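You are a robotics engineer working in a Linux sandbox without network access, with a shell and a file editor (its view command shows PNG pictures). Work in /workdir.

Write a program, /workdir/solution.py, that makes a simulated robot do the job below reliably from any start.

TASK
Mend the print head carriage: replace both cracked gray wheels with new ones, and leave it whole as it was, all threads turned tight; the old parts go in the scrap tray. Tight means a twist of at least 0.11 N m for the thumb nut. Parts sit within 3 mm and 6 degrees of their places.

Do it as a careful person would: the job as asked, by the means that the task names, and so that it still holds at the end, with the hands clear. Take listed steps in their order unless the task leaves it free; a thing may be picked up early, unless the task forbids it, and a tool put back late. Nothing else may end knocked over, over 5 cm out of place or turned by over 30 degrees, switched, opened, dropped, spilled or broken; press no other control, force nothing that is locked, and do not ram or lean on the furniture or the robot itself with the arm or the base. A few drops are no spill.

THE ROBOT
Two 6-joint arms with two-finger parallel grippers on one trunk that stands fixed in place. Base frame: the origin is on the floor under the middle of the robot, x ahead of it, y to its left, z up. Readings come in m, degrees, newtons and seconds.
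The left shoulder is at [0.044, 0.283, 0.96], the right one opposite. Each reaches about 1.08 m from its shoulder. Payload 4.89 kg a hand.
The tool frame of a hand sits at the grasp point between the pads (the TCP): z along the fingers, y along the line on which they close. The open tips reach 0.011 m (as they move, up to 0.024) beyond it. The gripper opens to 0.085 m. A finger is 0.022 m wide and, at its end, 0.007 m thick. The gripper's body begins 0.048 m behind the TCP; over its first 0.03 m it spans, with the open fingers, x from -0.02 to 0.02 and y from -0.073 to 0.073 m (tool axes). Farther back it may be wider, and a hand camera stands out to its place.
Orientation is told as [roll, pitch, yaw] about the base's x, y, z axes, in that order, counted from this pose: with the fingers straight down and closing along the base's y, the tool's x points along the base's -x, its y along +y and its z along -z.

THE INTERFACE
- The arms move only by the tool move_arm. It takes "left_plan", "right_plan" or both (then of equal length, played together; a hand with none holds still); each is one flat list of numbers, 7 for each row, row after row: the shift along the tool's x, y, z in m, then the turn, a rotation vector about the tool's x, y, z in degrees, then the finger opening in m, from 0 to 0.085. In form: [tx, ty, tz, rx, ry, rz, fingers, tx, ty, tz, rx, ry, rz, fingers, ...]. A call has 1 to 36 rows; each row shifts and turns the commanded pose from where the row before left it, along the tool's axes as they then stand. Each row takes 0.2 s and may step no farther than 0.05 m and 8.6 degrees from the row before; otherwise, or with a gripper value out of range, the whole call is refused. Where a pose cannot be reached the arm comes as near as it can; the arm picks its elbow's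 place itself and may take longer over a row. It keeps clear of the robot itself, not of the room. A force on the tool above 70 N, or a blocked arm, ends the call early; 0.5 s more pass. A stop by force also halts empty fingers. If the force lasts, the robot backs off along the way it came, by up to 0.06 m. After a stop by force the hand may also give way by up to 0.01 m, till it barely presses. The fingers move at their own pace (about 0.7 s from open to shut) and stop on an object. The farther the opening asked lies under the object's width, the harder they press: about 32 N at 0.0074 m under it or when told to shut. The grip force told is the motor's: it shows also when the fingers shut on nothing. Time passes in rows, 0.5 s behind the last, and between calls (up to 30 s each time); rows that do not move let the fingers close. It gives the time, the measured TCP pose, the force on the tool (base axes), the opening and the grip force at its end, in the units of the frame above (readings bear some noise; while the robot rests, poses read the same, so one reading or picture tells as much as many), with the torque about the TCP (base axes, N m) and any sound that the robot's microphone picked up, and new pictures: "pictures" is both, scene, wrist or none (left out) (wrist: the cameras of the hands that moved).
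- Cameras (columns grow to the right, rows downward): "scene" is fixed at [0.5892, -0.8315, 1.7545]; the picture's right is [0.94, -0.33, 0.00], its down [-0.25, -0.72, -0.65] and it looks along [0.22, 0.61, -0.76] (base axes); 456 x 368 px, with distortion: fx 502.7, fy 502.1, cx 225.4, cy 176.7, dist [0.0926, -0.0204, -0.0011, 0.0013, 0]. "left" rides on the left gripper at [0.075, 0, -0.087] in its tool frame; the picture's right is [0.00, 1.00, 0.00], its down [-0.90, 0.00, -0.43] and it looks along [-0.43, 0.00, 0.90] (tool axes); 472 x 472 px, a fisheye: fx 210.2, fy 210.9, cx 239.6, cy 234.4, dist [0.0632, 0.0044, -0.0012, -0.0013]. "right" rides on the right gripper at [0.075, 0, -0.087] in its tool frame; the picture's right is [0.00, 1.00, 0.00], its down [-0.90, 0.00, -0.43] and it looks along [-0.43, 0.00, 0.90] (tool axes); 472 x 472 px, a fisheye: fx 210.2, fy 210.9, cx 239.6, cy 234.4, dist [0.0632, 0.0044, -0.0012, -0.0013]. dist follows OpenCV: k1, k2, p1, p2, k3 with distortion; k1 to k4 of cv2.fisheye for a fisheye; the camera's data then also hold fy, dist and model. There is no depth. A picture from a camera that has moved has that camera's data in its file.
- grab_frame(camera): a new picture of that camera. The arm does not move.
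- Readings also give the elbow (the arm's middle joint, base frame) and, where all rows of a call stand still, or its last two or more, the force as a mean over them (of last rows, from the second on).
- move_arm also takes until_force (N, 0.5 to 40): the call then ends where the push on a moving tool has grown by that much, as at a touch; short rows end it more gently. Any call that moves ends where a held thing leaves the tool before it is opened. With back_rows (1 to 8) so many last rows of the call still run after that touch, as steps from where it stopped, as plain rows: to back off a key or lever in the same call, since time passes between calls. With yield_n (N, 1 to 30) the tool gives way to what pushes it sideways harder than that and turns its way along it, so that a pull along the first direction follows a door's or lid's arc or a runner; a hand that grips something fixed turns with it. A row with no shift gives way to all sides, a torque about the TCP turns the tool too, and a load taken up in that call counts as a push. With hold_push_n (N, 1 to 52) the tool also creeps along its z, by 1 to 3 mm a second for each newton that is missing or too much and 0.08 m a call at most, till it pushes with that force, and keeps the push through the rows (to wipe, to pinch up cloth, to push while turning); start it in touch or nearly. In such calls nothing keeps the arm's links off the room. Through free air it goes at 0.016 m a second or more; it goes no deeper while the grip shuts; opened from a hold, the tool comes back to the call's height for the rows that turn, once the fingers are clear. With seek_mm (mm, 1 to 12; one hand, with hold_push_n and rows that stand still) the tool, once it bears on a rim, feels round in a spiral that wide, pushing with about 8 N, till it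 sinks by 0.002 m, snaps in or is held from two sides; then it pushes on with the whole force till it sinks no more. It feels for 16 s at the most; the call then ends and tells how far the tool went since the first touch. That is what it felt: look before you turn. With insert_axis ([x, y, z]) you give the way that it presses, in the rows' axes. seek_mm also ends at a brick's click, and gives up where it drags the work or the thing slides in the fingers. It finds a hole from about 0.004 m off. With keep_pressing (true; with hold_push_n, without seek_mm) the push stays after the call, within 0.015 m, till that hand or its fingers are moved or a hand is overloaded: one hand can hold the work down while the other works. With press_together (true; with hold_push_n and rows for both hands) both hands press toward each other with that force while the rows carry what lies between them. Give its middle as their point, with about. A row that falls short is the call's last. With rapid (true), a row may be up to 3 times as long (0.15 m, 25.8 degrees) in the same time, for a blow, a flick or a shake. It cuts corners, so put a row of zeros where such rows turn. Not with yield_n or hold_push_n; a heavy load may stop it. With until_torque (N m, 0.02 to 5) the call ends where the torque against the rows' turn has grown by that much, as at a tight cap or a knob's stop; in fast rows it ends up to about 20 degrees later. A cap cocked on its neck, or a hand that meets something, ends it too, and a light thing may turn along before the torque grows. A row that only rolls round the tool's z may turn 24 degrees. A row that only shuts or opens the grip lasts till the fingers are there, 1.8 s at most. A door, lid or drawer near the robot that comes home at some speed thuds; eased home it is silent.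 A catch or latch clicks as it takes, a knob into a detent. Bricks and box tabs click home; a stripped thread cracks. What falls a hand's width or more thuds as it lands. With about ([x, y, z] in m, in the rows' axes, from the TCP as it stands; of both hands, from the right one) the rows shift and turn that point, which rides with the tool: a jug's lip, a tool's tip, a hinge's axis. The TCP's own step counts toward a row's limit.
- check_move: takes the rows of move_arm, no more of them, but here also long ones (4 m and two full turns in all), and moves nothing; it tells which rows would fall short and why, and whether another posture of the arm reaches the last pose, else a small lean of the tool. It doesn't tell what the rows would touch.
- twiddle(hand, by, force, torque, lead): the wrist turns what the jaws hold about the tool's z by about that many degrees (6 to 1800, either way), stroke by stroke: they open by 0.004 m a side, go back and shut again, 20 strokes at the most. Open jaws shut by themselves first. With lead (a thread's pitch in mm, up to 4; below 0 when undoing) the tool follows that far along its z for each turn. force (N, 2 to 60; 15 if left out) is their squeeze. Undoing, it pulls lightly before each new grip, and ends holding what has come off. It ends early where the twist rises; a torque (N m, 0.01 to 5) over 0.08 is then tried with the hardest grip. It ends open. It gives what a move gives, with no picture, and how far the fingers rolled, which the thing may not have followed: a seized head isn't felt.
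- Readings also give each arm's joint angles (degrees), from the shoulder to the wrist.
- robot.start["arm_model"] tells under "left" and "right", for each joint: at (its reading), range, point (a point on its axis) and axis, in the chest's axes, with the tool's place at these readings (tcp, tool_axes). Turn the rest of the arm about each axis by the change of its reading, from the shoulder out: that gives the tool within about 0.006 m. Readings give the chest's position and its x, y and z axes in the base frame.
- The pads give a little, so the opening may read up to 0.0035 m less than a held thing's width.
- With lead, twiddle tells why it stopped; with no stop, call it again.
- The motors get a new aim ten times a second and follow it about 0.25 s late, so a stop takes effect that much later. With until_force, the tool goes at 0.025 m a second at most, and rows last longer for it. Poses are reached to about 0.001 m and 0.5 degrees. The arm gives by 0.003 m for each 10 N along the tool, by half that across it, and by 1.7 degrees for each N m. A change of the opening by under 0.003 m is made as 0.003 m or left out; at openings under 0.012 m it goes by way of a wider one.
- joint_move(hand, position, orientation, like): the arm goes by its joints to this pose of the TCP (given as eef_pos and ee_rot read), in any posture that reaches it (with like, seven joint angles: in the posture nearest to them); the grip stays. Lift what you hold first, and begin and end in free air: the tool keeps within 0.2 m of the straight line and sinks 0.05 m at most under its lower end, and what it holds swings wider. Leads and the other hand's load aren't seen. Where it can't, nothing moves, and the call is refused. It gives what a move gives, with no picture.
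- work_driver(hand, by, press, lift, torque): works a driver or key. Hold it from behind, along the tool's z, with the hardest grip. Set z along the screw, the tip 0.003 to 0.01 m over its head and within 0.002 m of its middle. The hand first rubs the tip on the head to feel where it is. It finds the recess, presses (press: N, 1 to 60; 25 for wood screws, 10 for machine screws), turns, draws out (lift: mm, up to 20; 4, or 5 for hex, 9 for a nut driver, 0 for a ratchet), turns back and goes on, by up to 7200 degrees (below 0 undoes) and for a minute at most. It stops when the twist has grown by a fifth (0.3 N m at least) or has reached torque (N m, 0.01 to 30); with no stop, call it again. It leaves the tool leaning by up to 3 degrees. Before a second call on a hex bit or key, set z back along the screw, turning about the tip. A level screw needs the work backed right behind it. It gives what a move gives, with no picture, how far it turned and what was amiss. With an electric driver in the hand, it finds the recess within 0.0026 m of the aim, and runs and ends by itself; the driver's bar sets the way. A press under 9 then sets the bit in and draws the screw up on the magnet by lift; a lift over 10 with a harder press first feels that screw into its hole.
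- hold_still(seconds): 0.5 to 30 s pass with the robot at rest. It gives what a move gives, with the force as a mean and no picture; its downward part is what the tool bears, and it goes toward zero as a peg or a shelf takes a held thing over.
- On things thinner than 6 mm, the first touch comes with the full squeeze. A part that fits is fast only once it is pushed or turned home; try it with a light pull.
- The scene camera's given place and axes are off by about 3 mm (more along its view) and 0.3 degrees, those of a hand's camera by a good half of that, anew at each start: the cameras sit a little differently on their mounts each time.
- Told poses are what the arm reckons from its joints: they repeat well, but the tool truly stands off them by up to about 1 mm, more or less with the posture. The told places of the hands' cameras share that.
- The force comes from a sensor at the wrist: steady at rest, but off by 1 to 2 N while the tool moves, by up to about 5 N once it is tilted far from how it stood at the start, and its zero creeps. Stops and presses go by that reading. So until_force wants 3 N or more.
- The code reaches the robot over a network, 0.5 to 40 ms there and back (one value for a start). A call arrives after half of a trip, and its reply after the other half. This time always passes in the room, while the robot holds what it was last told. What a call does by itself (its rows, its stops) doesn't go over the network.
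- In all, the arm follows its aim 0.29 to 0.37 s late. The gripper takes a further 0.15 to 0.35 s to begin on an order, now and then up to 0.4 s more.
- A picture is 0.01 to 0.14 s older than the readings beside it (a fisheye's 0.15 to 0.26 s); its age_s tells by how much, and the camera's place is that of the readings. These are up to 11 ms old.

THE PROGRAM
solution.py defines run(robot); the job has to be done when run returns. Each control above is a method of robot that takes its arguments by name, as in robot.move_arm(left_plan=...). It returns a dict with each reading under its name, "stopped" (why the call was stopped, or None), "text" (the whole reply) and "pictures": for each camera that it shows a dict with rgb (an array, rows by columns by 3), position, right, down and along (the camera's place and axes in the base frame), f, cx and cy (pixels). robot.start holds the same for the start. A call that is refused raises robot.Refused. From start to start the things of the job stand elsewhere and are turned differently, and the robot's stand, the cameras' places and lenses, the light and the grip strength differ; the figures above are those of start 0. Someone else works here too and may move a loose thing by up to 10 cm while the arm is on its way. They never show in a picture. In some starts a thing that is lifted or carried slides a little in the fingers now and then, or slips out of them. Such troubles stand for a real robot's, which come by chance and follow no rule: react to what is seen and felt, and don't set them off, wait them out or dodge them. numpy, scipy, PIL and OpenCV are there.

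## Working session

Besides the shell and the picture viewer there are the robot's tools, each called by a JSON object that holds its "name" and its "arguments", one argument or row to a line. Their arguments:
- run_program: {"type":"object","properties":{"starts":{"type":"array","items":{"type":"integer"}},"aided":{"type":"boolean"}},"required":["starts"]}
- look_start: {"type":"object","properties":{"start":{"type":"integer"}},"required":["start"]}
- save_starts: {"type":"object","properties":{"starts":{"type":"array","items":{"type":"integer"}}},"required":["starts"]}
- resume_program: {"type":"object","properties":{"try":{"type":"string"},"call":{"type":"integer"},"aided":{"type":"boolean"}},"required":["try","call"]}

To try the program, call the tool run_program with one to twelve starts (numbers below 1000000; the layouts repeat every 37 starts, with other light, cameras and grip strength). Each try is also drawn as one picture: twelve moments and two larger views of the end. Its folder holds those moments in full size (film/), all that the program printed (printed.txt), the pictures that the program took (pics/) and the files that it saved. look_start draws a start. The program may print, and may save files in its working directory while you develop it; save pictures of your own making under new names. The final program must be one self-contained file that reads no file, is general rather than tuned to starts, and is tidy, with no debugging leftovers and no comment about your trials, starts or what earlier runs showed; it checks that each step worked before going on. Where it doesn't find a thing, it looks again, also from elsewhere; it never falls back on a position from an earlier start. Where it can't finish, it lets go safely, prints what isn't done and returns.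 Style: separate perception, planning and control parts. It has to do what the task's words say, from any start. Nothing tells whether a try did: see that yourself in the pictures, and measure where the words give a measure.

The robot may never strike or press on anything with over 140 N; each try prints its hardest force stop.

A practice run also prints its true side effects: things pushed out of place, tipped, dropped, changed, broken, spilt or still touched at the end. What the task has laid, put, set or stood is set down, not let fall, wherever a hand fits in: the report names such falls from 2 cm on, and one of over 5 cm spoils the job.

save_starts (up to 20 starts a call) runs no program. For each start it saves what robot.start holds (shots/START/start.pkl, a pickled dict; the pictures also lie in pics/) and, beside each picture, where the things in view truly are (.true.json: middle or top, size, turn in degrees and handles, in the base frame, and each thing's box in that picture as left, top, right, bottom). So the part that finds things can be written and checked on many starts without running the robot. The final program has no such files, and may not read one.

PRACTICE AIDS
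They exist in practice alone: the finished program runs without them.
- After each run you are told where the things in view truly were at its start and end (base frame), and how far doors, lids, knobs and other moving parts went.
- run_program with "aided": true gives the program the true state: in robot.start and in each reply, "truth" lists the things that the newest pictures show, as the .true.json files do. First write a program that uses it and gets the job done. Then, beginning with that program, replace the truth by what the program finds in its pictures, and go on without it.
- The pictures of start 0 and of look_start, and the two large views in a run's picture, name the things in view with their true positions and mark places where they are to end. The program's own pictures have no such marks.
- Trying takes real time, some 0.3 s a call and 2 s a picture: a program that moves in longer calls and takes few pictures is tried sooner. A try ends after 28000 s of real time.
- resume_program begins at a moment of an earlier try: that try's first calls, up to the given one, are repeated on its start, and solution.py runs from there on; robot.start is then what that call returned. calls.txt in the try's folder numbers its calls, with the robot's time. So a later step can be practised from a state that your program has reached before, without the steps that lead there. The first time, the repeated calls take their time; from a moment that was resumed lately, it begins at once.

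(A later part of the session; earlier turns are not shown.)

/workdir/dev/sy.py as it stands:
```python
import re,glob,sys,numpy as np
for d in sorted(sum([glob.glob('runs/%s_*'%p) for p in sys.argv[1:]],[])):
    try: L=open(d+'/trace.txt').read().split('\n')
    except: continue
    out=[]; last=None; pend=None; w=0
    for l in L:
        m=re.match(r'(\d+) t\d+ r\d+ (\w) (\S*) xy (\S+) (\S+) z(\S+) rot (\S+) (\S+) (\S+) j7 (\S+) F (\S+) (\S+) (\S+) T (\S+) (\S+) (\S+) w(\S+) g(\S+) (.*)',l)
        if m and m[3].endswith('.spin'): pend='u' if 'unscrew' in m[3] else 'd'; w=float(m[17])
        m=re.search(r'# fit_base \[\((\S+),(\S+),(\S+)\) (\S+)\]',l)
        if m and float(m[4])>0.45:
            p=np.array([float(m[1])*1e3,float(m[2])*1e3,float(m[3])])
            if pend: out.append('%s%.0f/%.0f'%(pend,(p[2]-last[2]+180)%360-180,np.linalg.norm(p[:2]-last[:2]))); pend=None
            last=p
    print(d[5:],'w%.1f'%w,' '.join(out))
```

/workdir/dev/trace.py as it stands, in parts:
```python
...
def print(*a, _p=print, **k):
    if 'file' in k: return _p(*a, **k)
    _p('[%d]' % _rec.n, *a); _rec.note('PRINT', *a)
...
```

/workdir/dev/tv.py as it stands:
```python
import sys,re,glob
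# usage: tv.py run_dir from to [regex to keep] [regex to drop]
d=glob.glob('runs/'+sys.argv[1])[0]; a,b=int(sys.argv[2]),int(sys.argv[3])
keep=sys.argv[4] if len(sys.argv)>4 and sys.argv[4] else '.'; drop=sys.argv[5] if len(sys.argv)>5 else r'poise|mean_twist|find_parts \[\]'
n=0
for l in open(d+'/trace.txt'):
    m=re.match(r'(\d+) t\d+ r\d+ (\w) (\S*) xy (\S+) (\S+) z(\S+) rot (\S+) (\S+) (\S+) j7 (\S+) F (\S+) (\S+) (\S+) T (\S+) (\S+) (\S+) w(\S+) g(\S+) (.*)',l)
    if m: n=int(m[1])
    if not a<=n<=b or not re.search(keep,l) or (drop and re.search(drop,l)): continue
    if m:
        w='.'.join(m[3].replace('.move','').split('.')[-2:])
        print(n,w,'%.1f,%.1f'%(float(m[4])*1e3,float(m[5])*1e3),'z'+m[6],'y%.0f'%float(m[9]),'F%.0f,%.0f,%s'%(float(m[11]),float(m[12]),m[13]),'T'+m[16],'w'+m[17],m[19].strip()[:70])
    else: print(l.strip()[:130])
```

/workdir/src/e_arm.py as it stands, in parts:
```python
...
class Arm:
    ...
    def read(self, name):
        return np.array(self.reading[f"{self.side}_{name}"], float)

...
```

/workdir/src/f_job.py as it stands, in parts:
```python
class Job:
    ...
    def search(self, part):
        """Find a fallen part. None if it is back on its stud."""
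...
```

{"name": "run_program", "arguments": {
  "starts": [64,2,5,13,8,53],
  "aided": true
}}

```text
start 64: the program ran to its end; ended at 1000 s after 608 calls; force stops 0; side effects: none; picture: runs/024_start64/film.png
truly, at the start (base frame, m): print head carriage middle [0.847, 0.032, 0.769], turned -7.0 degrees; roller wheel middle [0.808, 0.305, 0.745], turned 48.0 degrees; roller wheel middle [0.905, 0.257, 0.745], turned -100.0 degrees; roller wheel middle [0.845, 0.011, 0.764], turned -7.0 degrees; front plate middle [0.847, 0.032, 0.79], turned -7.0 degrees; thumb nut middle [0.821, 0.055, 0.79], turned -7.0 degrees; thumb nut middle [0.877, 0.049, 0.79], turned -7.0 degrees; thumb nut middle [0.845, 0.011, 0.79], turned -7.0 degrees; cracked gray wheel middle [0.821, 0.055, 0.764], turned -7.0 degrees; scrap tray inside top [0.94, -0.09, 0.744], turned -90.0 degrees
truly, at the end (base frame, m): print head carriage middle [0.853, 0.028, 0.769], turned -2.0 degrees; roller wheel middle [0.808, 0.305, 0.745], turned 48.0 degrees; roller wheel middle [0.905, 0.257, 0.745], turned -100.0 degrees; brass spacer middle [0.852, 0.008, 0.754], turned -2.0 degrees; roller wheel middle [0.852, 0.008, 0.764], turned -2.0 degrees; aluminum spacer middle [0.852, 0.008, 0.775], turned -2.0 degrees; front plate middle [0.853, 0.028, 0.79], turned -2.0 degrees; thumb nut middle [0.825, 0.049, 0.791], turned 139.0 degrees; thumb nut middle [0.881, 0.047, 0.791], turned 74.0 degrees; thumb nut middle [0.852, 0.008, 0.791], turned 119.0 degrees; cracked gray wheel middle [0.825, 0.049, 0.764], turned -2.0 degrees; cracked gray wheel middle [0.881, 0.048, 0.764], turned -2.0 degrees; scrap tray inside top [0.94, -0.09, 0.744], turned -90.0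 degrees
[608] The carriage is mended.

start 2: the program ran to its end; ended at 1014 s after 618 calls; force stops 0; side effects: none; picture: runs/024_start2/film.png
truly, at the start (base frame, m): print head carriage middle [0.745, 0.284, 0.769], turned -96.0 degrees; roller wheel middle [0.882, 0.077, 0.745], turned 11.0 degrees; roller wheel middle [0.904, 0.236, 0.745], turned 20.0 degrees; roller wheel middle [0.724, 0.287, 0.764], turned -96.0 degrees; front plate middle [0.744, 0.284, 0.79], turned -96.0 degrees; thumb nut middle [0.767, 0.31, 0.79], turned -96.0 degrees; thumb nut middle [0.761, 0.254, 0.79], turned -96.0 degrees; thumb nut middle [0.724, 0.287, 0.79], turned -96.0 degrees; cracked gray wheel middle [0.767, 0.31, 0.764], turned -96.0 degrees; cracked gray wheel middle [0.761, 0.254, 0.764], turned -96.0 degrees; scrap tray inside top [0.769, 0.095, 0.744], turned 44.0 degrees; scrap tray middle [0.769, 0.095, 0.751], turned 44.0 degrees
truly, at the end (base frame, m): print head carriage middle [0.748, 0.284, 0.769], turned -94.0 degrees; roller wheel middle [0.882, 0.077, 0.745], turned 11.0 degrees; roller wheel middle [0.904, 0.236, 0.745], turned 20.0 degrees; roller wheel middle [0.728, 0.285, 0.764], turned -94.0 degrees; front plate middle [0.748, 0.284, 0.79], turned -93.0 degrees; thumb nut middle [0.77, 0.31, 0.791], turned 101.0 degrees; thumb nut middle [0.766, 0.255, 0.791], turned 20.0 degrees; thumb nut middle [0.728, 0.285, 0.791], turned 65.0 degrees; cracked gray wheel middle [0.77, 0.31, 0.764], turned -93.0 degrees; cracked gray wheel middle [0.766, 0.254, 0.764], turned -93.0 degrees; scrap tray inside top [0.769, 0.095, 0.744], turned 44.0 degrees
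[618] The carriage is mended.

start 5: the program ran to its end; ended at 886 s after 541 calls; force stops 0; side effects: none; picture: runs/024_start5/film.png
truly, at the start (base frame, m): print head carriage middle [0.787, 0.125, 0.769], turned -155.0 degrees; brass spacer middle [0.821, 0.118, 0.754], turned -155.0 degrees; roller wheel middle [0.885, 0.511, 0.745], turned -176.0 degrees; aluminum spacer middle [0.821, 0.118, 0.775], turned -155.0 degrees; brass spacer middle [0.77, 0.095, 0.754], turned -155.0 degrees; roller wheel middle [0.753, 0.412, 0.745], turned -168.0 degrees; aluminum spacer middle [0.77, 0.095, 0.775], turned -155.0 degrees; roller wheel middle [0.779, 0.143, 0.764], turned -155.0 degrees; front plate middle [0.787, 0.125, 0.79], turned -155.0 degrees; thumb nut middle [0.821, 0.118, 0.79], turned -155.0 degrees; thumb nut middle [0.77, 0.095, 0.79], turned -155.0 degrees; thumb nut middle [0.779, 0.143, 0.79], turned -155.0 degrees; cracked gray wheel middle [0.821, 0.118, 0.764], turned -155.0 degrees; cracked gray wheel middle [0.77, 0.095, 0.764], turned -155.0 degrees; scrap tray inside top [0.84, -0.04, 0.744], turned -90.0 degrees
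truly, at the end (base frame, m): print head carriage middle [0.791, 0.122, 0.769], turned -152.0 degrees; brass spacer middle [0.825, 0.118, 0.754], turned -152.0 degrees; roller wheel middle [0.885, 0.511, 0.745], turned -176.0 degrees; aluminum spacer middle [0.825, 0.118, 0.775], turned -152.0 degrees; brass spacer middle [0.776, 0.091, 0.754], turned -152.0 degrees; roller wheel middle [0.753, 0.412, 0.745], turned -168.0 degrees; aluminum spacer middle [0.776, 0.091, 0.775], turned -152.0 degrees; roller wheel middle [0.781, 0.14, 0.764], turned -152.0 degrees; front plate middle [0.791, 0.122, 0.79], turned -152.0 degrees; thumb nut middle [0.825, 0.117, 0.791], turned 7.0 degrees; thumb nut middle [0.775, 0.091, 0.791], turned 21.0 degrees; thumb nut middle [0.781, 0.14, 0.791], turned 36.0 degrees; cracked gray wheel middle [0.825, 0.118, 0.764], turned -152.0 degrees; cracked gray wheel middle [0.776, 0.091, 0.764], turned -152.0 degrees; scrap tray inside top [0.84, -0.04, 0.744], turned -90.0 degrees
[541] The carriage is mended.

start 13: the program ran to its end; ended at 915 s after 573 calls; force stops 0; side effects: none; picture: runs/024_start13/film.png
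truly, at the start (base frame, m): print head carriage middle [0.676, 0.203, 0.769], turned -25.0 degrees; roller wheel middle [0.748, 0.052, 0.745], turned -146.0 degrees; aluminum spacer middle [0.66, 0.233, 0.775], turned -25.0 degrees; roller wheel middle [0.783, 0.459, 0.745], turned 75.0 degrees; roller wheel middle [0.668, 0.185, 0.764], turned -25.0 degrees; front plate middle [0.676, 0.203, 0.79], turned -25.0 degrees; thumb nut middle [0.66, 0.233, 0.79], turned -25.0 degrees; thumb nut middle [0.71, 0.21, 0.79], turned -25.0 degrees; thumb nut middle [0.668, 0.185, 0.79], turned -25.0 degrees; cracked gray wheel middle [0.66, 0.233, 0.764], turned -25.0 degrees; cracked gray wheel middle [0.71, 0.21, 0.764], turned -25.0 degrees; scrap tray inside top [0.79, -0.09, 0.744], turned -90.0 degrees; scrap tray middle [0.79, -0.09, 0.751], turned -90.0 degrees
truly, at the end (base frame, m): print head carriage middle [0.681, 0.201, 0.769], turned -17.0 degrees; roller wheel middle [0.748, 0.052, 0.745], turned -146.0 degrees; aluminum spacer middle [0.661, 0.228, 0.775], turned -18.0 degrees; roller wheel middle [0.783, 0.459, 0.745], turned 75.0 degrees; front plate middle [0.681, 0.201, 0.79], turned -18.0 degrees; thumb nut middle [0.661, 0.228, 0.791], turned 110.0 degrees; thumb nut middle [0.714, 0.211, 0.791], turned 118.0 degrees; thumb nut middle [0.675, 0.181, 0.791], turned 73.0 degrees; cracked gray wheel middle [0.661, 0.228, 0.764], turned -18.0 degrees; cracked gray wheel middle [0.714, 0.211, 0.764], turned -18.0 degrees; scrap tray inside top [0.79, -0.09, 0.744], turned -90.0 degrees
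[573] The carriage is mended.

start 8: the program ran to its end; ended at 884 s after 514 calls; force stops 0; side effects: none; picture: runs/024_start8/film.png
truly, at the start (base frame, m): print head carriage middle [0.763, 0.114, 0.769], turned -86.0 degrees; roller wheel middle [0.785, 0.284, 0.745], turned -74.0 degrees; roller wheel middle [0.832, 0.321, 0.745], turned 123.0 degrees; aluminum spacer middle [0.784, 0.087, 0.775], turned -86.0 degrees; roller wheel middle [0.742, 0.112, 0.764], turned -86.0 degrees; front plate middle [0.762, 0.113, 0.79], turned -86.0 degrees; thumb nut middle [0.781, 0.143, 0.79], turned -86.0 degrees; thumb nut middle [0.784, 0.087, 0.79], turned -86.0 degrees; thumb nut middle [0.742, 0.112, 0.79], turned -86.0 degrees; cracked gray wheel middle [0.781, 0.143, 0.764], turned -86.0 degrees; cracked gray wheel middle [0.784, 0.087, 0.764], turned -86.0 degrees; scrap tray inside top [0.922, 0.063, 0.744], turned -1.0 degrees
truly, at the end (base frame, m): print head carriage middle [0.768, 0.111, 0.769], turned -83.0 degrees; roller wheel middle [0.785, 0.284, 0.745], turned -74.0 degrees; roller wheel middle [0.832, 0.321, 0.745], turned 123.0 degrees; aluminum spacer middle [0.792, 0.086, 0.775], turned -83.0 degrees; roller wheel middle [0.748, 0.109, 0.764], turned -83.0 degrees; front plate middle [0.768, 0.111, 0.79], turned -83.0 degrees; thumb nut middle [0.785, 0.141, 0.791], turned 30.0 degrees; thumb nut middle [0.792, 0.086, 0.791], turned 32.0 degrees; thumb nut middle [0.748, 0.108, 0.791], turned 76.0 degrees; cracked gray wheel middle [0.785, 0.142, 0.764], turned -82.0 degrees; cracked gray wheel middle [0.792, 0.086, 0.764], turned -82.0 degrees; scrap tray inside top [0.922, 0.063, 0.744], turned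 -1.0 degrees
[514] The carriage is mended.

start 53: the program ran to its end; ended at 1072 s after 654 calls; force stops 0; side effects: none; picture: runs/024_start53/film.png
truly, at the start (base frame, m): print head carriage middle [0.773, 0.07, 0.769], turned -98.0 degrees; roller wheel middle [0.924, 0.175, 0.745], turned -133.0 degrees; roller wheel middle [0.729, 0.276, 0.745], turned -14.0 degrees; roller wheel middle [0.753, 0.073, 0.764], turned -98.0 degrees; front plate middle [0.773, 0.07, 0.79], turned -98.0 degrees; thumb nut middle [0.797, 0.095, 0.79], turned -98.0 degrees; thumb nut middle [0.789, 0.04, 0.79], turned -98.0 degrees; thumb nut middle [0.753, 0.073, 0.79], turned -98.0 degrees; cracked gray wheel middle [0.797, 0.095, 0.764], turned -98.0 degrees; cracked gray wheel middle [0.789, 0.04, 0.764], turned -98.0 degrees; scrap tray inside top [0.89, -0.09, 0.744], turned -90.0 degrees; scrap tray middle [0.89, -0.09, 0.751], turned -90.0 degrees
truly, at the end (base frame, m): print head carriage middle [0.776, 0.068, 0.769], turned -95.0 degrees; roller wheel middle [0.924, 0.175, 0.745], turned -133.0 degrees; brass spacer middle [0.793, 0.039, 0.754], turned -95.0 degrees; roller wheel middle [0.729, 0.276, 0.745], turned -14.0 degrees; roller wheel middle [0.755, 0.07, 0.764], turned -95.0 degrees; front plate middle [0.776, 0.068, 0.79], turned -96.0 degrees; thumb nut middle [0.798, 0.094, 0.791], turned 46.0 degrees; thumb nut middle [0.793, 0.039, 0.791], turned 36.0 degrees; thumb nut middle [0.755, 0.07, 0.791], turned 11.0 degrees; cracked gray wheel middle [0.798, 0.094, 0.764], turned -95.0 degrees; cracked gray wheel middle [0.793, 0.039, 0.764], turned -95.0 degrees; scrap tray inside top [0.89, -0.09, 0.744], turned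 -90.0 degrees
[654] The carriage is mended.
```

```bash
cd /workdir; python dev/sy.py 024; for d in runs/024_*; do echo $d $(grep "# offset" $d/trace.txt | sed 's/.*offset \[\(.*\)\].*/\1/' | awk '{printf "%s,%s ", $1,$2}'); done; python dev/wb.py 024 | cut -c1-120
```

```text
024_start13 w9.6 u1/1 d-1/1 u2/2 d-1/2 u2/0 d-2/2
024_start2 w10.4 u0/1 d-2/3 u0/1 d-2/2 u1/1 d-2/2
024_start5 w10.3 u0/0 d-3/3 u1/0 d-1/0 u2/1 d-2/3
024_start53 w9.9 u1/0 d-1/1 u0/0 d-0/1 u1/1 d-1/4
024_start64 w9.9 u2/2 d-1/1 u1/2 d-2/4 u2/1 d-1/1
024_start8 w10.4 u1/1 d-2/1 u2/2 d-2/1 u1/0 d-0/0
runs/024_start13 -0.1,0.2 -0.4,-0.9 -1.2,-0.9 -1.1,-0.6 -1.3,-0.8 -1.3,-0.8 -1.2,-0.6 -1.1,-0.5 -1.1,-0.5 -1.1,-0.5 -1.1,-0.3 -1.2,-0.4 -1.4,-0.3 -1.4,-0.2 -1.4,-0.2
runs/024_start2 0.6,0.4 -0.5,0.3 -0.7,1.1 -0.6,1.1 -0.5,1.1 -0.5,1.5 -0.5,1.4 -0.4,1.5 -0.5,1.6 -0.6,1.7 -0.5,1.6 -0.6,1.7 -0.7,1.7 -0.7,1.7 -0.6,1.8 -0.7,1.8
runs/024_start5 -0.7,0.3 -0.6,0.3 -1.3,-0.5 -1.3,-0.6 -1.3,-0.7 -1.2,-0.6 -1.2,-0.6 -1.2,-0.7 -1.2,-0.5 -1.1,-0.5 -1.2,-0.5 -1.2,-0.5
runs/024_start53 -0.3,-0.2 -1.1,-0.3 -1.5,0.8 -1.4,0.8 -1.4,0.8 -1.4,1.1 -1.3,1.1 -1.3,1.1 -1.3,1.2 -1.3,1.2 -1.3,1.1 -1.4,1.2 -1.4,1.3 -1.4,1.3 -1.4,1.2 -1.3,1.2 -1.5,1.2
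runs/024_start64 0.2,-0.3 0.2,-0.4 -0.6,-0.7 -0.5,-1. -0.6,-1.3 -0.8,-1.3 -0.8,-1.3 -0.8,-1.2 -0.8,-1.2 -0.8,-1.2 -0.7,-1.2 -0.6,-1.1 -0.7,-1.1 -0.7,-1. -0.7,-0.8
runs/024_start8 -0.9,-0.9 -0.4,-0.7 0.,-1.4 -0.2,-1.4 -0.3,-1.4 -0.3,-1.4 -0.3,-1.4 -0.2,-1.4 -0.3,-1.4 -0.3,-1.5 -0.3,-1.5 -0.3,-1.5
runs/024_start13
    45 loose r685 g35 z49.8 dz-0.3 [2 20 20 17 13 10 7 5 4 4 4 5 4] T   [ 1.9 -0.9] 1.5
    69 loose r630 g34 z49.9 dz-0.3 [1 16 16 17 12 10 6 4 2 3 2 3 2] T   [2.2 1.1] 0.6
    93 loose r657 g34 z49.5 dz-1.9 [-1 8 15 15 19 16 14 11 7 4 2 3 3] T   [ 1.3 -1.6] 0.9
   319 tight r695 g37 z50.1 dz-0.5 [-1 3 3 3 2 3 2 1 1 2 2 2 2] F   [0.6 0.1] -0.4
   342 tight r696 g37 z49.5 dz-0.7 [-2 2 2 4 4 4 -0 2 4 2 4 2 4] F   [ 1.2 -0.6] -0.4
   371 tight r697 g35 z50.2 dz-0.5 [2 3 2 3 -0 2 2 3 4 3 2 1 2] F   [0.8 0.1] -0.8
   397 tight r699 g38 z50.0 dz-1.2 [-1 2 1 1 2 3 5 7 10 12 10 13 12] F   [ 0.5 -0.2] -0.8
   420 tight r700 g36 z49.3 dz-0.4 [-0 20 20 18] T   [0.3 2.5] -4.5
   441 tight r645 g36 z50.4 dz-0.2 [-1 18 20 26] T   [-0.7 -0.5] -1.6
   462 tight r664 g38 z50.0 dz-0.1 [1 17 17 26] T   [ 1.8 -1.3] -2.6
   500 loose r683 g37 z49.6 dz-0.1 [2 18 19 16 15 10 1 6 2 2 2 2 2] T   [ 1.8 -3.2] 3.6
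   524 loose r629 g35 z50.0 dz-0.4 [1 19 17 17 13 10 8 5 3 3 3 4 3] T   [3.1 0.9] 2.9
   554 loose r659 g37 z49.8 dz-0.3 [-1 18 19 16 13 11 7 5 3 3 -1 3 3] T 
runs/024_start2
    39 loose r721 g31 z49.7 dz-0.2 [-1 19 19 19 15 10 7 5 3 4 3 3 1] T   [ 1.  -0.6] 1.3
    69 loose r718 g33 z49.1 dz0.0 [2 19 17 17 14 10 7 3 2 2 4 -1 2] T   [ 3.5 -2.2] 1.3
    99 loose r683 g34 z49.5 dz-1.2 [0 19 11 20 17 16 11 10 6 6 1 3 3] T   [ 0.1 -1.2] 1.5
   335 tight r733 g30 z49.1 dz-0.5 [3 3 4 3 4 2 3 4 2 3 3 3 6] F   [1.5 0.1] 0.3
   364 tight r734 g32 z49.1 dz-0.2 [5 8 10 14 16 18 18] T   [1.6 0.4] -2.1
   388 tight r731 g33 z50.0 dz-0.2 [-1 2 4 4 4 4 4 2 2 1 2 4 1] F   [0.8 0.2] -0.2
   411 tight r732 g32 z49.5 dz-0.4 [-3 5 3 4 1 2 5 3 3 4 4 3 4] F   [1.2 0. ] -0.5
   440 tight r734 g31 z49.8 dz-0.2 [-1 5 5 3 3 2 1 4 2 3 5 5 3] F   [ 0.9 -0. ] -0.6
   463 tight r735 g33 z50.1 dz-0.9 [-2 2 4 4 2 0 2 8 12 10 14 16 18] F   [1.2 0.3] -0.7
   486 tight r736 g31 z49.9 dz-0.3 [-3 18 22 25] T   [-0.7  2.5] -4.6
   507 tight r695 g33 z49.0 dz-0.3 [1 13 19 20] T   [0.5 0.3] -0.5
   545 loose r721 g33 z49.7 dz-1.2 [-4 17 19 19 17 15 9 10 4 5 3 1 3] T   [ 0.8 -0.6] 1.0
   575 loose r717 g31 z49.5 dz-0.5 [3 16 17 17 13 11 9 6 5 3 2 4 4] T   [ 1.9 -0.4] 0.9
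   599 loose r680 g33 z49.5 dz-0.8 [-2 16 22 18 14 12 6 6 2 2 2 2 2] T 
runs/024_start5
    51 loose r783 g32 z50.1 dz-0.6 [-1 18 20 15 11 8 6 2 2 2 3 2 4] T   [ 0.9 -0.4] 0.9
    81 loose r820 g34 z50.1 dz-0.3 [2 18 19 15 13 11 6 4 4 3 3 4 2] T   [ 1.6 -0.5] 1.7
   111 loose r773 g32 z48.9 dz-2.0 [-1 0 15 17 17 16 13 10 7 3 3 3 2] T   [ 2.8 -0.2] 0.3
   348 tight r793 g33 z50.3 dz-0.7 [1 3 1 2 2 1 4 3 6 10 12 15 15] F   [ 1.5 -0.5] 0.4
   377 tight r793 g34 z50.0 dz-1.0 [2 15 19 18] T   [ 2.1 -1. ] -1.8
   392 tight r834 g32 z49.9 dz-2.0 [-0 13 10 15 8 4 16 19 18] T   [ 1.8 -0.1] -1.2
   418 tight r788 g33 z49.3 dz-0.5 [-1 2 3 3 3 2 5 5 10 12 15 18 16] T   [0.6 0. ] -0.6
   468 loose r782 g34 z49.4 dz-1.8 [-1 6 15 16 20 15 15 9 8 5 4 4 3] T   [ 1. -1.] 1.3
   498 loose r821 g33 z49.7 dz-0.1 [-0 18 19 14 13 9 9 4 5 3 4 4 3] T   [ 1.1 -1.7] 1.6
   522 loose r773 g34 z49.6 dz-1.8 [1 9 8 19 17 15 12 8 5 2 1 2 2] T 
runs/024_start53
    51 loose r824 g27 z49.8 dz-0.5 [-1 18 18 16 13 11 6 4 2 2 3 2 2] T   [ 2.1 -2. ] 2.5
    78 loose r807 g29 z49.7 dz-0.6 [2 20 20 16 14 12 8 4 2 3 3 2 3] T   [ 2.6 -1.4] 0.9
   108 loose r782 g29 z49.2 dz-2.0 [-2 6 10 20 18 16 14 12 8 4 2 2 2] T   [-0.  -1.5] 1.3
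   350 tight r836 g29 z49.0 dz-4.0 [1 14 16 18 12 -6 10 14] F   [ 1.2 -0.4] -1.3
   374 tight r837 g27 z49.4 dz-0.5 [6 19 23 26] T   [5.5 1.9] -6.6
   389 tight r826 g28 z49.1 dz-1.7 [-2 3 3 3 -0 3 3 2 3 3 3 3 3] F   [ 1.1 -0.4] -0.7
   418 tight r827 g28 z49.4 dz-0.9 [-0 4 3 4 3 2 3 -0 2 3 2 3 3] F   [ 1.4 -0.1] -0.6
   447 tight r829 g28 z49.0 dz-1.4 [-2 3 3 3 3 3 4 4 3 4 3 4 4] F   [ 0.8 -0.5] -0.4
   473 tight r830 g28 z49.1 dz-0.7 [-1 6 10 14 15 18 19] T   [1.1 0.1] -0.4
   497 tight r796 g27 z49.6 dz-0.7 [1 4 3 2 4 2 4 3 3 3 2 1 3] F   [ 0.8 -0.3] -0.1
   523 tight r797 g27 z49.2 dz-3.3 [1 3 2 2 4 8 11 13 17 16 11 4 8] F   [ 1.3 -0.8] -0.5
   546 tight r799 g27 z49.6 dz-0.6 [3 18 18 13] T   [ 0.7 -0.7] -0.4
   587 loose r823 g28 z50.0 dz-0.4 [-2 19 18 16 14 11 8 5 3 3 2 4 3] T   [ 0.9 -1. ] 1.5
   617 loose r806 g28 z49.5 dz-2.2 [-0 4 16 16 14 12 8 6 2 2 3 2 2] T   [ 1.2 -0.5] 0.5
   641 loose r777 g27 z49.3 dz-4.2 [-1 17 19 14 9 6 9] F 
runs/024_start64
    57 loose r884 g26 z49.5 dz-0.2 [1 19 20 16 15 12 11 7 3 3 3 1 3] T   [ 2.3 -1.2] 2.9
    87 loose r833 g26 z49.1 dz-0.5 [-0 18 18 15 14 9 6 4 -1 2 2 2 2] T   [ 1.6 -0.4] 0.4
   111 loose r876 g26 z48.8 dz-2.5 [-1 10 10 19 17 18 15 11 9 4 -1 2 2] T   [ 1.7 -0.4] 1.1
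   347 tight r894 g25 z49.3 dz-2.2 [-1 -0 3 2 2 4 5 5 8 10 12 13 18] F   [0.6 0.2] -0.5
   376 tight r894 g24 z49.9 dz-4.2 [1 12 15 10 4 18 16 17] T   [0.7 0.8] -1.1
   401 tight r844 g25 z49.8 dz-0.8 [2 2 2 2 3 3 1 2 1 3 1 1 3] F   [ 1.2 -0.9] -0.1
   430 tight r845 g26 z50.3 dz-0.5 [1 2 3 4 -0 2 2 3 3 4 3 4 4] F   [ 0.8 -0.1] -0.4
   456 tight r846 g25 z49.8 dz-0.5 [-2 2 4 4 2 3 3 3 2 4 4 3 3] F   [ 0.6 -0.4] 0.0
   479 tight r847 g24 z49.3 dz-0.4 [-2 4 1 3 3 3 7 10 14 13 17 20] T   [ 0.7 -0.7] -0.5
   502 tight r890 g25 z49.6 dz-3.0 [2 12 11 8 10 14 18 19] T   [1.1 0. ] -0.3
   538 loose r899 g25 z49.1 dz-0.3 [0 19 16 16 12 10 8 5 3 3 1 2 3] T   [ 2.5 -2.5] 2.7
   562 loose r848 g26 z49.3 dz-3.4 [1 19 12 9 11 20 17 17 11 8 7 3 3] T   [ 1.2 -0.4] 1.2
   589 loose r892 g24 z49.2 dz-0.6 [1 17 16 11 7 7 3 0 4 2 5 2 3] T 
runs/024_start8
    45 loose r797 g41 z48.9 dz-0.1 [0 19 18 15 12 10 6 3 3 3 3 2 3] T   [ 1.2 -0.9] 0.9
    69 loose r773 g40 z50.1 dz-0.2 [4 18 19 17 14 11 8 4 4 4 4 4 5] T   [ 1.6 -0.6] 1.8
    96 loose r752 g42 z49.0 dz-0.9 [-1 13 13 20 19 16 12 11 8 4 4 4 4] T   [0.5 0.2] 0.4
   333 tight r803 g42 z49.6 dz-0.6 [1 3 3 3 2 2 2 2 2 3 6 9 11] F   [ 1.3 -0.4] 0.0
   362 tight r805 g43 z49.5 dz-0.3 [1 14 16 16 17] T   [2.2 0.7] -0.9
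   378 tight r779 g42 z49.6 dz-0.4 [-1 9 13 17 20] T   [ 0.8 -0. ] -0.5
   400 tight r758 g43 z49.3 dz0.0 [2 18 20 21] T   [ 0.9 -0. ] -0.9
   441 loose r798 g43 z50.5 dz-0.7 [-4 16 19 16 14 12 9 5 -2 2 2 2 2] T   [ 1.6 -0.8] 1.3
   465 loose r774 g42 z49.1 dz-1.0 [1 17 5 18 16 13 10 7 4 2 4 4 2] T   [ 3.1 -1.4] 2.3
   495 loose r755 g41 z49.6 dz-1.1 [-2 6 18 17 18 15 12 8 5 2 3 1 2] T 
```

```bash
cd /workdir; cat > dev/cj.py <<'E'
import re,glob,sys,numpy as np
for d in sorted(glob.glob('runs/0[012]*')):
    try: L=open(d+'/trace.txt').read().split('\n')
    except: continue
    last=None; who=''; ws=set()
    for l in L:
        m=re.match(r'(\d+) t\d+ r\d+ (\w) (\S*) xy',l)
        if m: n=m[1]; ws.add(m[3].split('.')[0])
        m=re.search(r'# fit_base \[\((\S+),(\S+),(\S+)\) (\S+)\]',l)
        if m and float(m[4])>0.45:
            p=np.array([float(m[1])*1e3,float(m[2])*1e3,float(m[3])])
            if last is not None and np.linalg.norm(p[:2]-last[:2])>17 and not ws&{'put_back','bring_within_reach'}: print(d,n,np.round(p-last),ws)
            last=p; ws=set()
E
python dev/cj.py; grep -h "PRINT" runs/01[789]*/trace.txt runs/02[01]*/trace.txt | sed 's/.*PRINT //' | cut -c1-90 | sort | uniq -c | sort -rn
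```

```text
runs/014_start0 121 [-20.  31. -18.] {'remove'}
runs/014_start20 168 [ -3.  21. -24.] {'remove'}
runs/014_start23 145 [-22. -26.  56.] {'remove'}
runs/014_start23 173 [  9. -35.  55.] {'remove'}
runs/014_start23 199 [28. -7. 58.] {'remove'}
runs/014_start23 222 [21. 23. 57.] {'clear_hand', 'remove'}
runs/014_start23 239 [-32. -23. -58.] {'remove'}
runs/014_start23 269 [21. 22. 57.] {'remove'}
runs/014_start23 298 [-8. 32. 57.] {'remove'}
runs/014_start23 326 [-30.  13.  56.] {'remove'}
runs/014_start23 355 [-30. -16.  56.] {'clear_hand', 'remove'}
runs/014_start23 381 [ -4. -36.  55.] {'remove'}
runs/014_start23 409 [ 25. -21.  56.] {'remove'}
runs/014_start23 437 [28. 12. 56.] {'remove'}
runs/014_start23 463 [ 5. 31. 57.] {'clear_hand', 'remove'}
runs/014_start23 491 [-23.  22.  56.] {'remove'}
runs/014_start23 519 [-33.  -4.  56.] {'remove'}
runs/014_start23 541 [-18. -30.  56.] {'remove'}
runs/014_start4 166 [31. -7. 57.] {'remove'}
runs/014_start4 194 [23. 22. 57.] {'remove'}
runs/020_start32 803 [  4.  21. -19.] {'tighten', 'clear_hand'}
runs/021_start64 784 [ 10. -43. -33.] {'tighten', 'clear_hand'}
     42 The carriage is mended.
     33 Trying again: something is in the way of the hand
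      8 Trying again: the fingers missed the front plate
      6 Trying again: the new wheel lies out of reach
      6 Trying again: the fingers missed the new wheel
      6 Trying again: the cracked wheel lies out of reach
      5 Trying again: the thumb nut slipped out of the fingers
      5 Trying again: the thumb nut is not to be seen
      5 Trying again: the new wheel slipped out of the fingers
      5 Trying again: the new wheel is not to be seen
      4 Trying again: the fingers missed the thumb nut
      4 Trying again: DROP spacer off k0
      3 Trying again: the front plate slipped out of the fingers
      3 Trying again: stopped in row 2 (left hand): the held thing left the tool; the commanded po
      3 Trying again: DROP thumb nut off k1
      3 Trying again: DROP thumb nut off k0
      3 Trying again: DROP spacer off k1
      2 Trying again: the spacer is not to be seen
      2 Trying again: the left hand fell short of its aim
      2 Trying again: the front plate is not to be seen
      2 Trying again: the front plate does not stand there
      2 Trying again: the fingers missed the spacer
      2 Trying again: the cracked wheel slipped out of the fingers
      2 Trying again: DROP thumb nut on k2
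      2 Trying again: DROP new wheel on k3
      2 Trying again: DROP front plate off k1
      2 Trying again: DROP cracked wheel off k2
      2 Trying again: DROP cracked wheel off k0
      2 Not done: put on a new wheel; put on a spacer; put on a spacer; put on a front plate; scre
      2 Not done: plate; drop; drop; drop; drop; drop; drop; drop
      1 Trying again: the thumb nut takes the carriage with it
      1 Trying again: the thumb nut is not on its stud
      1 Trying again: the thumb nut does not stand there
      1 Trying again: the spacer slipped out of the fingers
      1 Trying again: the spacer is not on its stud
      1 Trying again: the front plate takes the carriage with it
      1 Trying again: stopped in row 2 (right hand): the held thing left the tool; the commanded p
      1 Trying again: DROP spacer on k3
      1 Trying again: DROP spacer on k2
      1 Trying again: DROP new wheel on k2
      1 Trying again: DROP front plate on k3
      1 Trying again: DROP front plate off k0
      1 Trying again: DROP cracked wheel off k1
      1 TIPPED thumb nut Lie(thumb nut 836.5,370.7 z12.5 bottom 0.0 tilt 90 axis 171)
      1 TIPPED thumb nut Lie(thumb nut 782.5,78.6 z12.5 bottom 0.0 tilt 90 axis -179)
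      1 TIPPED thumb nut Lie(thumb nut 709.6,386.2 z12.5 bottom 0.0 tilt 90 axis -158)
      1 TIPPED thumb nut Lie(thumb nut 644.1,-51.5 z12.5 bottom 0.0 tilt 90 axis 138)
      1 TIPPED spacer Lie(spacer 810.2,401.2 z5.5 bottom -0.5 tilt 90 axis 172)
      1 TIPPED spacer Lie(spacer 719.4,88.3 z5.5 bottom -0.5 tilt 90 axis -177)
      1 TIPPED spacer Lie(spacer 714.3,342.2 z5.5 bottom -0.5 tilt 90 axis 173)
      1 TIPPED spacer Lie(spacer 659.3,172.1 z5.5 bottom -0.5 tilt 90 axis -175)
      1 TIPPED new wheel Lie(new wheel 721.7,263.7 z12.0 bottom 0.0 tilt 90 axis -166)
      1 TIPPED new wheel Lie(new wheel 691.8,423.0 z12.0 bottom 0.0 tilt 90 axis -11)
      1 TIPPED new wheel Lie(new wheel 686.7,151.1 z12.0 bottom 0.0 tilt 90 axis -29)
      1 READY thumb nut truth 863.0,347.0 z6.0 tilt 0
      1 READY thumb nut truth 776.0,80.0 z6.0 tilt 0
      1 READY thumb nut truth 640.0,-44.0 z6.0 tilt 0
      1 READY thumb nut no truth
      1 READY spacer truth 806.0,399.0 z5.0 tilt 0
      1 READY spacer truth 713.0,341.0 z5.0 tilt 0
      1 READY spacer truth 663.0,170.0 z5.0 tilt 0
      1 READY spacer no truth
      1 READY new wheel truth 732.0,370.0 z5.0 tilt 180
      1 READY new wheel truth 718.0,261.0 z5.0 tilt 0
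      1 READY new wheel truth 692.0,346.0 z5.0 tilt 0
      1 READY new wheel no truth
      1 Not done: take off a thumb nut; take off a front plate; take off a spacer; take off a spac
      1 Not done: take off a front plate; take off a spacer; take off a spacer; put a cracked whee
      1 Not done: set the carriage back in its place
      1 Not done: put on a spacer; put on a spacer; put on a front plate; screw on a thumb nut; sc
      1 Not done: put on a front plate; screw on a thumb nut; screw on a thumb nut; screw on a thu
      1 Not done: put a cracked wheel in the scrap tray; put a cracked wheel in the scrap tray; pu
      1 DROP thumb nut k 3 local [160. -33.] z 13 tilt 90
      1 DROP thumb nut k 3 local [124. -42.] z 6 tilt 180
      1 DROP thumb nut k 3 local [-94. -45.] z 6 tilt 180
      1 DROP thumb nut k 3 local [-499.  270.] z 13 tilt 90
      1 DROP thumb nut k 3 local [-364.  275.] z 13 tilt 90
      1 DROP thumb nut k 3 local [-14.  42.] z 16 tilt 0
      1 DROP thumb nut k 3 local [ 2. -9.] z 57 tilt 90
      1 DROP thumb nut k 3 local [  1. -18.] z 55 tilt 0
      1 DROP thumb nut k 2 local [82. 34.] z 6 tilt 180
      1 DROP thumb nut k 2 local [72. 51.] z 6 tilt 180
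      1 DROP thumb nut k 2 local [20. 49.] z 11 tilt 45
      1 DROP thumb nut k 2 local [134.  10.] z 13 tilt 90
      1 DROP thumb nut k 2 local [113. -35.] z 6 tilt 0
      1 DROP thumb nut k 2 local [-98.  34.] z 6 tilt 180
      1 DROP thumb nut k 2 local [-71.  17.] z 6 tilt 180
      1 DROP thumb nut k 2 local [-55. -18.] z 14 tilt 122
      1 DROP thumb nut k 2 local [-39.  -1.] z 16 tilt 0
      1 DROP thumb nut k 2 local [-29. -15.] z 18 tilt 21
      1 DROP thumb nut k 2 local [-18.  18.] z 62 tilt 3
      1 DROP thumb nut k 2 local [-11.  17.] z 62 tilt 43
      1 DROP thumb nut k 2 local [ 79. 321.] z 13 tilt 90
      1 DROP thumb nut k 2 local [ 4. 16.] z 16 tilt 0
      1 DROP thumb nut k 2 local [ 27. -34.] z 18 tilt 20
      1 DROP thumb nut k 2 local [ 27. -25.] z 20 tilt 158
      1 DROP thumb nut k 2 local [ 25. -22.] z 18 tilt 18
      1 DROP thumb nut k 2 local [ 22. 125.] z 6 tilt 0
      1 DROP thumb nut k 2 local [ 1. 36.] z 16 tilt 180
      1 DROP thumb nut k 1 local [58. -5.] z 13 tilt 140
      1 DROP thumb nut k 1 local [25. -1.] z 24 tilt 116
      1 DROP thumb nut k 1 local [102.  95.] z 13 tilt 90
      1 DROP thumb nut k 1 local [-74.  63.] z 6 tilt 0
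      1 DROP spacer k 3 local [135.  55.] z 6 tilt 90
      1 DROP spacer k 3 local [-60.  47.] z 6 tilt 90
      1 DROP spacer k 3 local [-13.  19.] z 16 tilt 90
      1 DROP spacer k 2 local [47. 16.] z 15 tilt 0
      1 DROP spacer k 2 local [-67. -11.] z 5 tilt 0
      1 DROP spacer k 2 local [-40. 173.] z 6 tilt 90
      1 DROP spacer k 2 local [-4. -5.] z 15 tilt 180
      1 DROP spacer k 2 local [-33.   1.] z 15 tilt 180
      1 DROP spacer k 2 local [-29.  21.] z 35 tilt 0
      1 DROP spacer k 2 local [-26.  20.] z 35 tilt 0
      1 DROP spacer k 2 local [-17.  60.] z 5 tilt 0
      1 DROP spacer k 1 local [-64. -26.] z 6 tilt 90
      1 DROP new wheel k 3 local [-8.  3.] z 15 tilt 0
      1 DROP new wheel k 2 local [21.  2.] z 20 tilt 39
      1 DROP new wheel k 2 local [18. -4.] z 15 tilt 180
      1 DROP new wheel k 2 local [-41.  -0.] z 15 tilt 0
      1 DROP new wheel k 2 local [-33.  49.] z 11 tilt 55
      1 DROP new wheel k 2 local [-22.  -3.] z 15 tilt 0
      1 DROP new wheel k 2 local [-1. 29.] z 15 tilt 0
      1 DROP new wheel k 1 local [28.  3.] z 15 tilt 0
      1 DROP new wheel k 1 local [-12.  50.] z 10 tilt 137
      1 DROP front plate k 3 local [-9. -1.] z 42 tilt 48
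      1 DROP front plate k 2 local [-31.  85.] z 9 tilt 0
      1 DROP front plate k 1 local [57. 35.] z 21 tilt 4
      1 DROP front plate k 1 local [ -9. -66.] z 15 tilt 11
      1 DROP front plate k 1 local [  4. -62.] z 17 tilt 17
      1 DROP cracked wheel k 3 local [40.  1.] z 15 tilt 180
      1 DROP cracked wheel k 3 local [-4. 16.] z 27 tilt 180
      1 DROP cracked wheel k 3 local [-29.  21.] z 24 tilt 0
      1 DROP cracked wheel k 2 local [4. 2.] z 15 tilt 0
      1 DROP cracked wheel k 2 local [32. 61.] z 5 tilt 180
      1 DROP cracked wheel k 2 local [-37.  -2.] z 15 tilt 0
      1 DROP cracked wheel k 2 local [-13.   8.] z 22 tilt 90
      1 DROP cracked wheel k 1 local [85.  7.] z 5 tilt 0
      1 DROP cracked wheel k 1 local [47. 75.] z 5 tilt 0
```

```bash
cd /workdir; for r in 014_start23:120:150 014_start4:140:168 014_start20:140:170; do IFS=: read d a b <<< $r; echo $d; python dev/tv.py $d $a $b "" "poise|travel|rise" | cut -c1-110; done
```

```text
014_start23
# find_carriage [(0.8595,0.1710,-100.7) 0.7101]
# fit_base [(0.8595,0.1712,-100.8) 0.6897] moved [-0.1  0.2] -0.1
128 grip_nut.descend 874.6,139.3 z47.7 y-115 F0,0,0.8 T-0.01 w32.4 
129 grip_nut.mean_twist 874.6,139.3 z47.5 y-115 F-0,0,0.6 T-0.01 w32.4 
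130 grip_nut.mean_twist 874.6,139.3 z47.5 y-115 F-0,0,0.6 T-0.01 w32.4 
131 grip_nut.mean_twist 874.6,139.3 z47.5 y-115 F-0,0,0.6 T-0.01 w32.4 
132 grip_nut.mean_twist 874.6,139.3 z47.5 y-115 F-0,0,0.6 T-0.01 w32.4 
133 grip.jaws 874.6,139.3 z47.6 y-115 F0,-0,0.7 T-0.01 w25.2 
134 g.wrench 874.9,139.3 z47.4 y-115 F-4,1,16.0 T0.00 w25.2 
135 g.wrench 875.7,138.7 z46.6 y-55 F-1,-1,15.7 T-0.21 w25.2 
136 g.wrench 874.3,139.3 z46.6 y-55 F1,-0,1.3 T-0.02 w25.2 
137 wrench.jaws 874.3,139.3 z46.6 y-55 F0,-0,0.7 T-0.02 w32.4 
# wrench 0.2000
# fit_base [(0.8595,0.1712,-100.8) 0.0000] moved [0. 0.] 0.0
# find_carriage [(0.8372,0.1449,-44.7) 0.7555]
# find_carriage [(0.8374,0.1451,-44.6) 0.7605]
# fit_base [(0.8370,0.1452,-44.8) 0.7104] moved [-0.4  0. ] -0.1
014_start4
# fit_base [(0.8888,0.2031,264.2) 0.7649] moved [-1.3 -0.4] -0.7
149 grip_nut.descend 911.6,229.0 z48.4 y38 F-1,-0,0.7 T-0.01 w33.2 
150 grip_nut.mean_twist 911.6,229.1 z48.3 y38 F-0,-0,0.8 T-0.01 w33.2 
151 grip_nut.mean_twist 911.6,229.1 z48.3 y38 F-0,-0,0.8 T-0.01 w33.2 
152 grip_nut.mean_twist 911.6,229.1 z48.3 y38 F-0,-0,0.8 T0.00 w33.2 
153 grip_nut.mean_twist 911.6,229.1 z48.3 y38 F-0,-0,0.7 T-0.01 w33.2 
154 grip.jaws 911.6,229.0 z48.3 y38 F-0,-0,0.8 T-0.01 w25.2 
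155 g.wrench 911.8,229.0 z48.2 y38 F-4,0,14.3 T-0.01 w25.2 
156 g.wrench 912.9,228.9 z47.8 y98 F1,-0,11.4 T-0.14 w25.2 
157 g.wrench 911.5,229.0 z47.7 y98 F1,-1,1.0 T-0.01 w25.2 
158 wrench.jaws 911.4,228.9 z47.8 y98 F0,-0,0.1 T0.00 w32.4 
# wrench 0.1325
# fit_base [(0.8888,0.2031,264.2) 0.0000] moved [0. 0.] 0.0
# find_carriage [(0.9191,0.1961,321.0) 0.8636]
# find_carriage [(0.9192,0.1962,321.0) 0.8490]
# fit_base [(0.9194,0.1964,320.8) 0.7807] moved [-0.   0.4] -0.2
014_start20
140 grip_nut.mean_twist 864.8,201.8 z48.5 y27 F1,-0,0.4 T0.03 w33.6 
141 grip_nut.mean_twist 864.8,201.8 z48.5 y27 F1,-0,0.4 T0.03 w33.6 
142 grip.jaws 864.8,201.8 z48.6 y27 F1,-0,0.4 T0.03 w25.2 
143 g.wrench 864.9,201.8 z48.5 y27 F-3,0,15.0 T0.02 w25.2 
144 g.wrench 864.9,202.0 z48.6 y86 F-4,1,15.9 T-0.02 w25.2 
145 g.wrench 864.9,202.0 z48.7 y86 F0,0,1.2 T0.00 w25.2 
146 wrench.jaws 864.9,202.0 z48.7 y86 F-0,0,1.2 T0.01 w32.3 
# wrench 0.0500
# fit_base [(0.8400,0.1790,255.1) 0.7895] moved [ 2.8 -2.2] 2.6
153 grip_nut.descend 866.7,201.1 z48.7 y29 F-0,0,1.0 T0.02 w32.3 
154 grip_nut.mean_twist 866.7,201.1 z48.4 y29 F-0,0,1.0 T0.01 w32.3 
155 grip_nut.mean_twist 866.7,201.1 z48.4 y29 F-0,0,1.0 T0.02 w32.3 
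156 grip_nut.mean_twist 866.8,201.1 z48.5 y29 F-0,0,0.9 T0.03 w32.3 
157 grip_nut.mean_twist 866.7,201.1 z48.5 y29 F-0,0,0.9 T0.02 w32.3 
158 grip.jaws 866.8,201.1 z48.5 y29 F-0,0,1.0 T0.02 w25.2 
159 g.wrench 867.0,201.0 z48.4 y29 F-4,1,15.6 T0.00 w25.2 
160 g.wrench 867.0,201.6 z48.5 y89 F-4,1,15.2 T-0.02 w25.2 
161 g.wrench 867.1,201.5 z48.6 y89 F0,0,1.0 T-0.01 w25.2 
162 wrench.jaws 867.0,201.5 z48.6 y89 F0,0,0.7 T0.01 w32.3 
# wrench 0.0400
# fit_base [(0.8400,0.1790,255.1) 0.0000] moved [0. 0.] 0.0
# find_carriage [(0.8378,0.1998,231.5) 0.7647]
# fit_base [(0.8374,0.2002,231.6) 0.7736] moved [-0.5  0.6] 0.1
```

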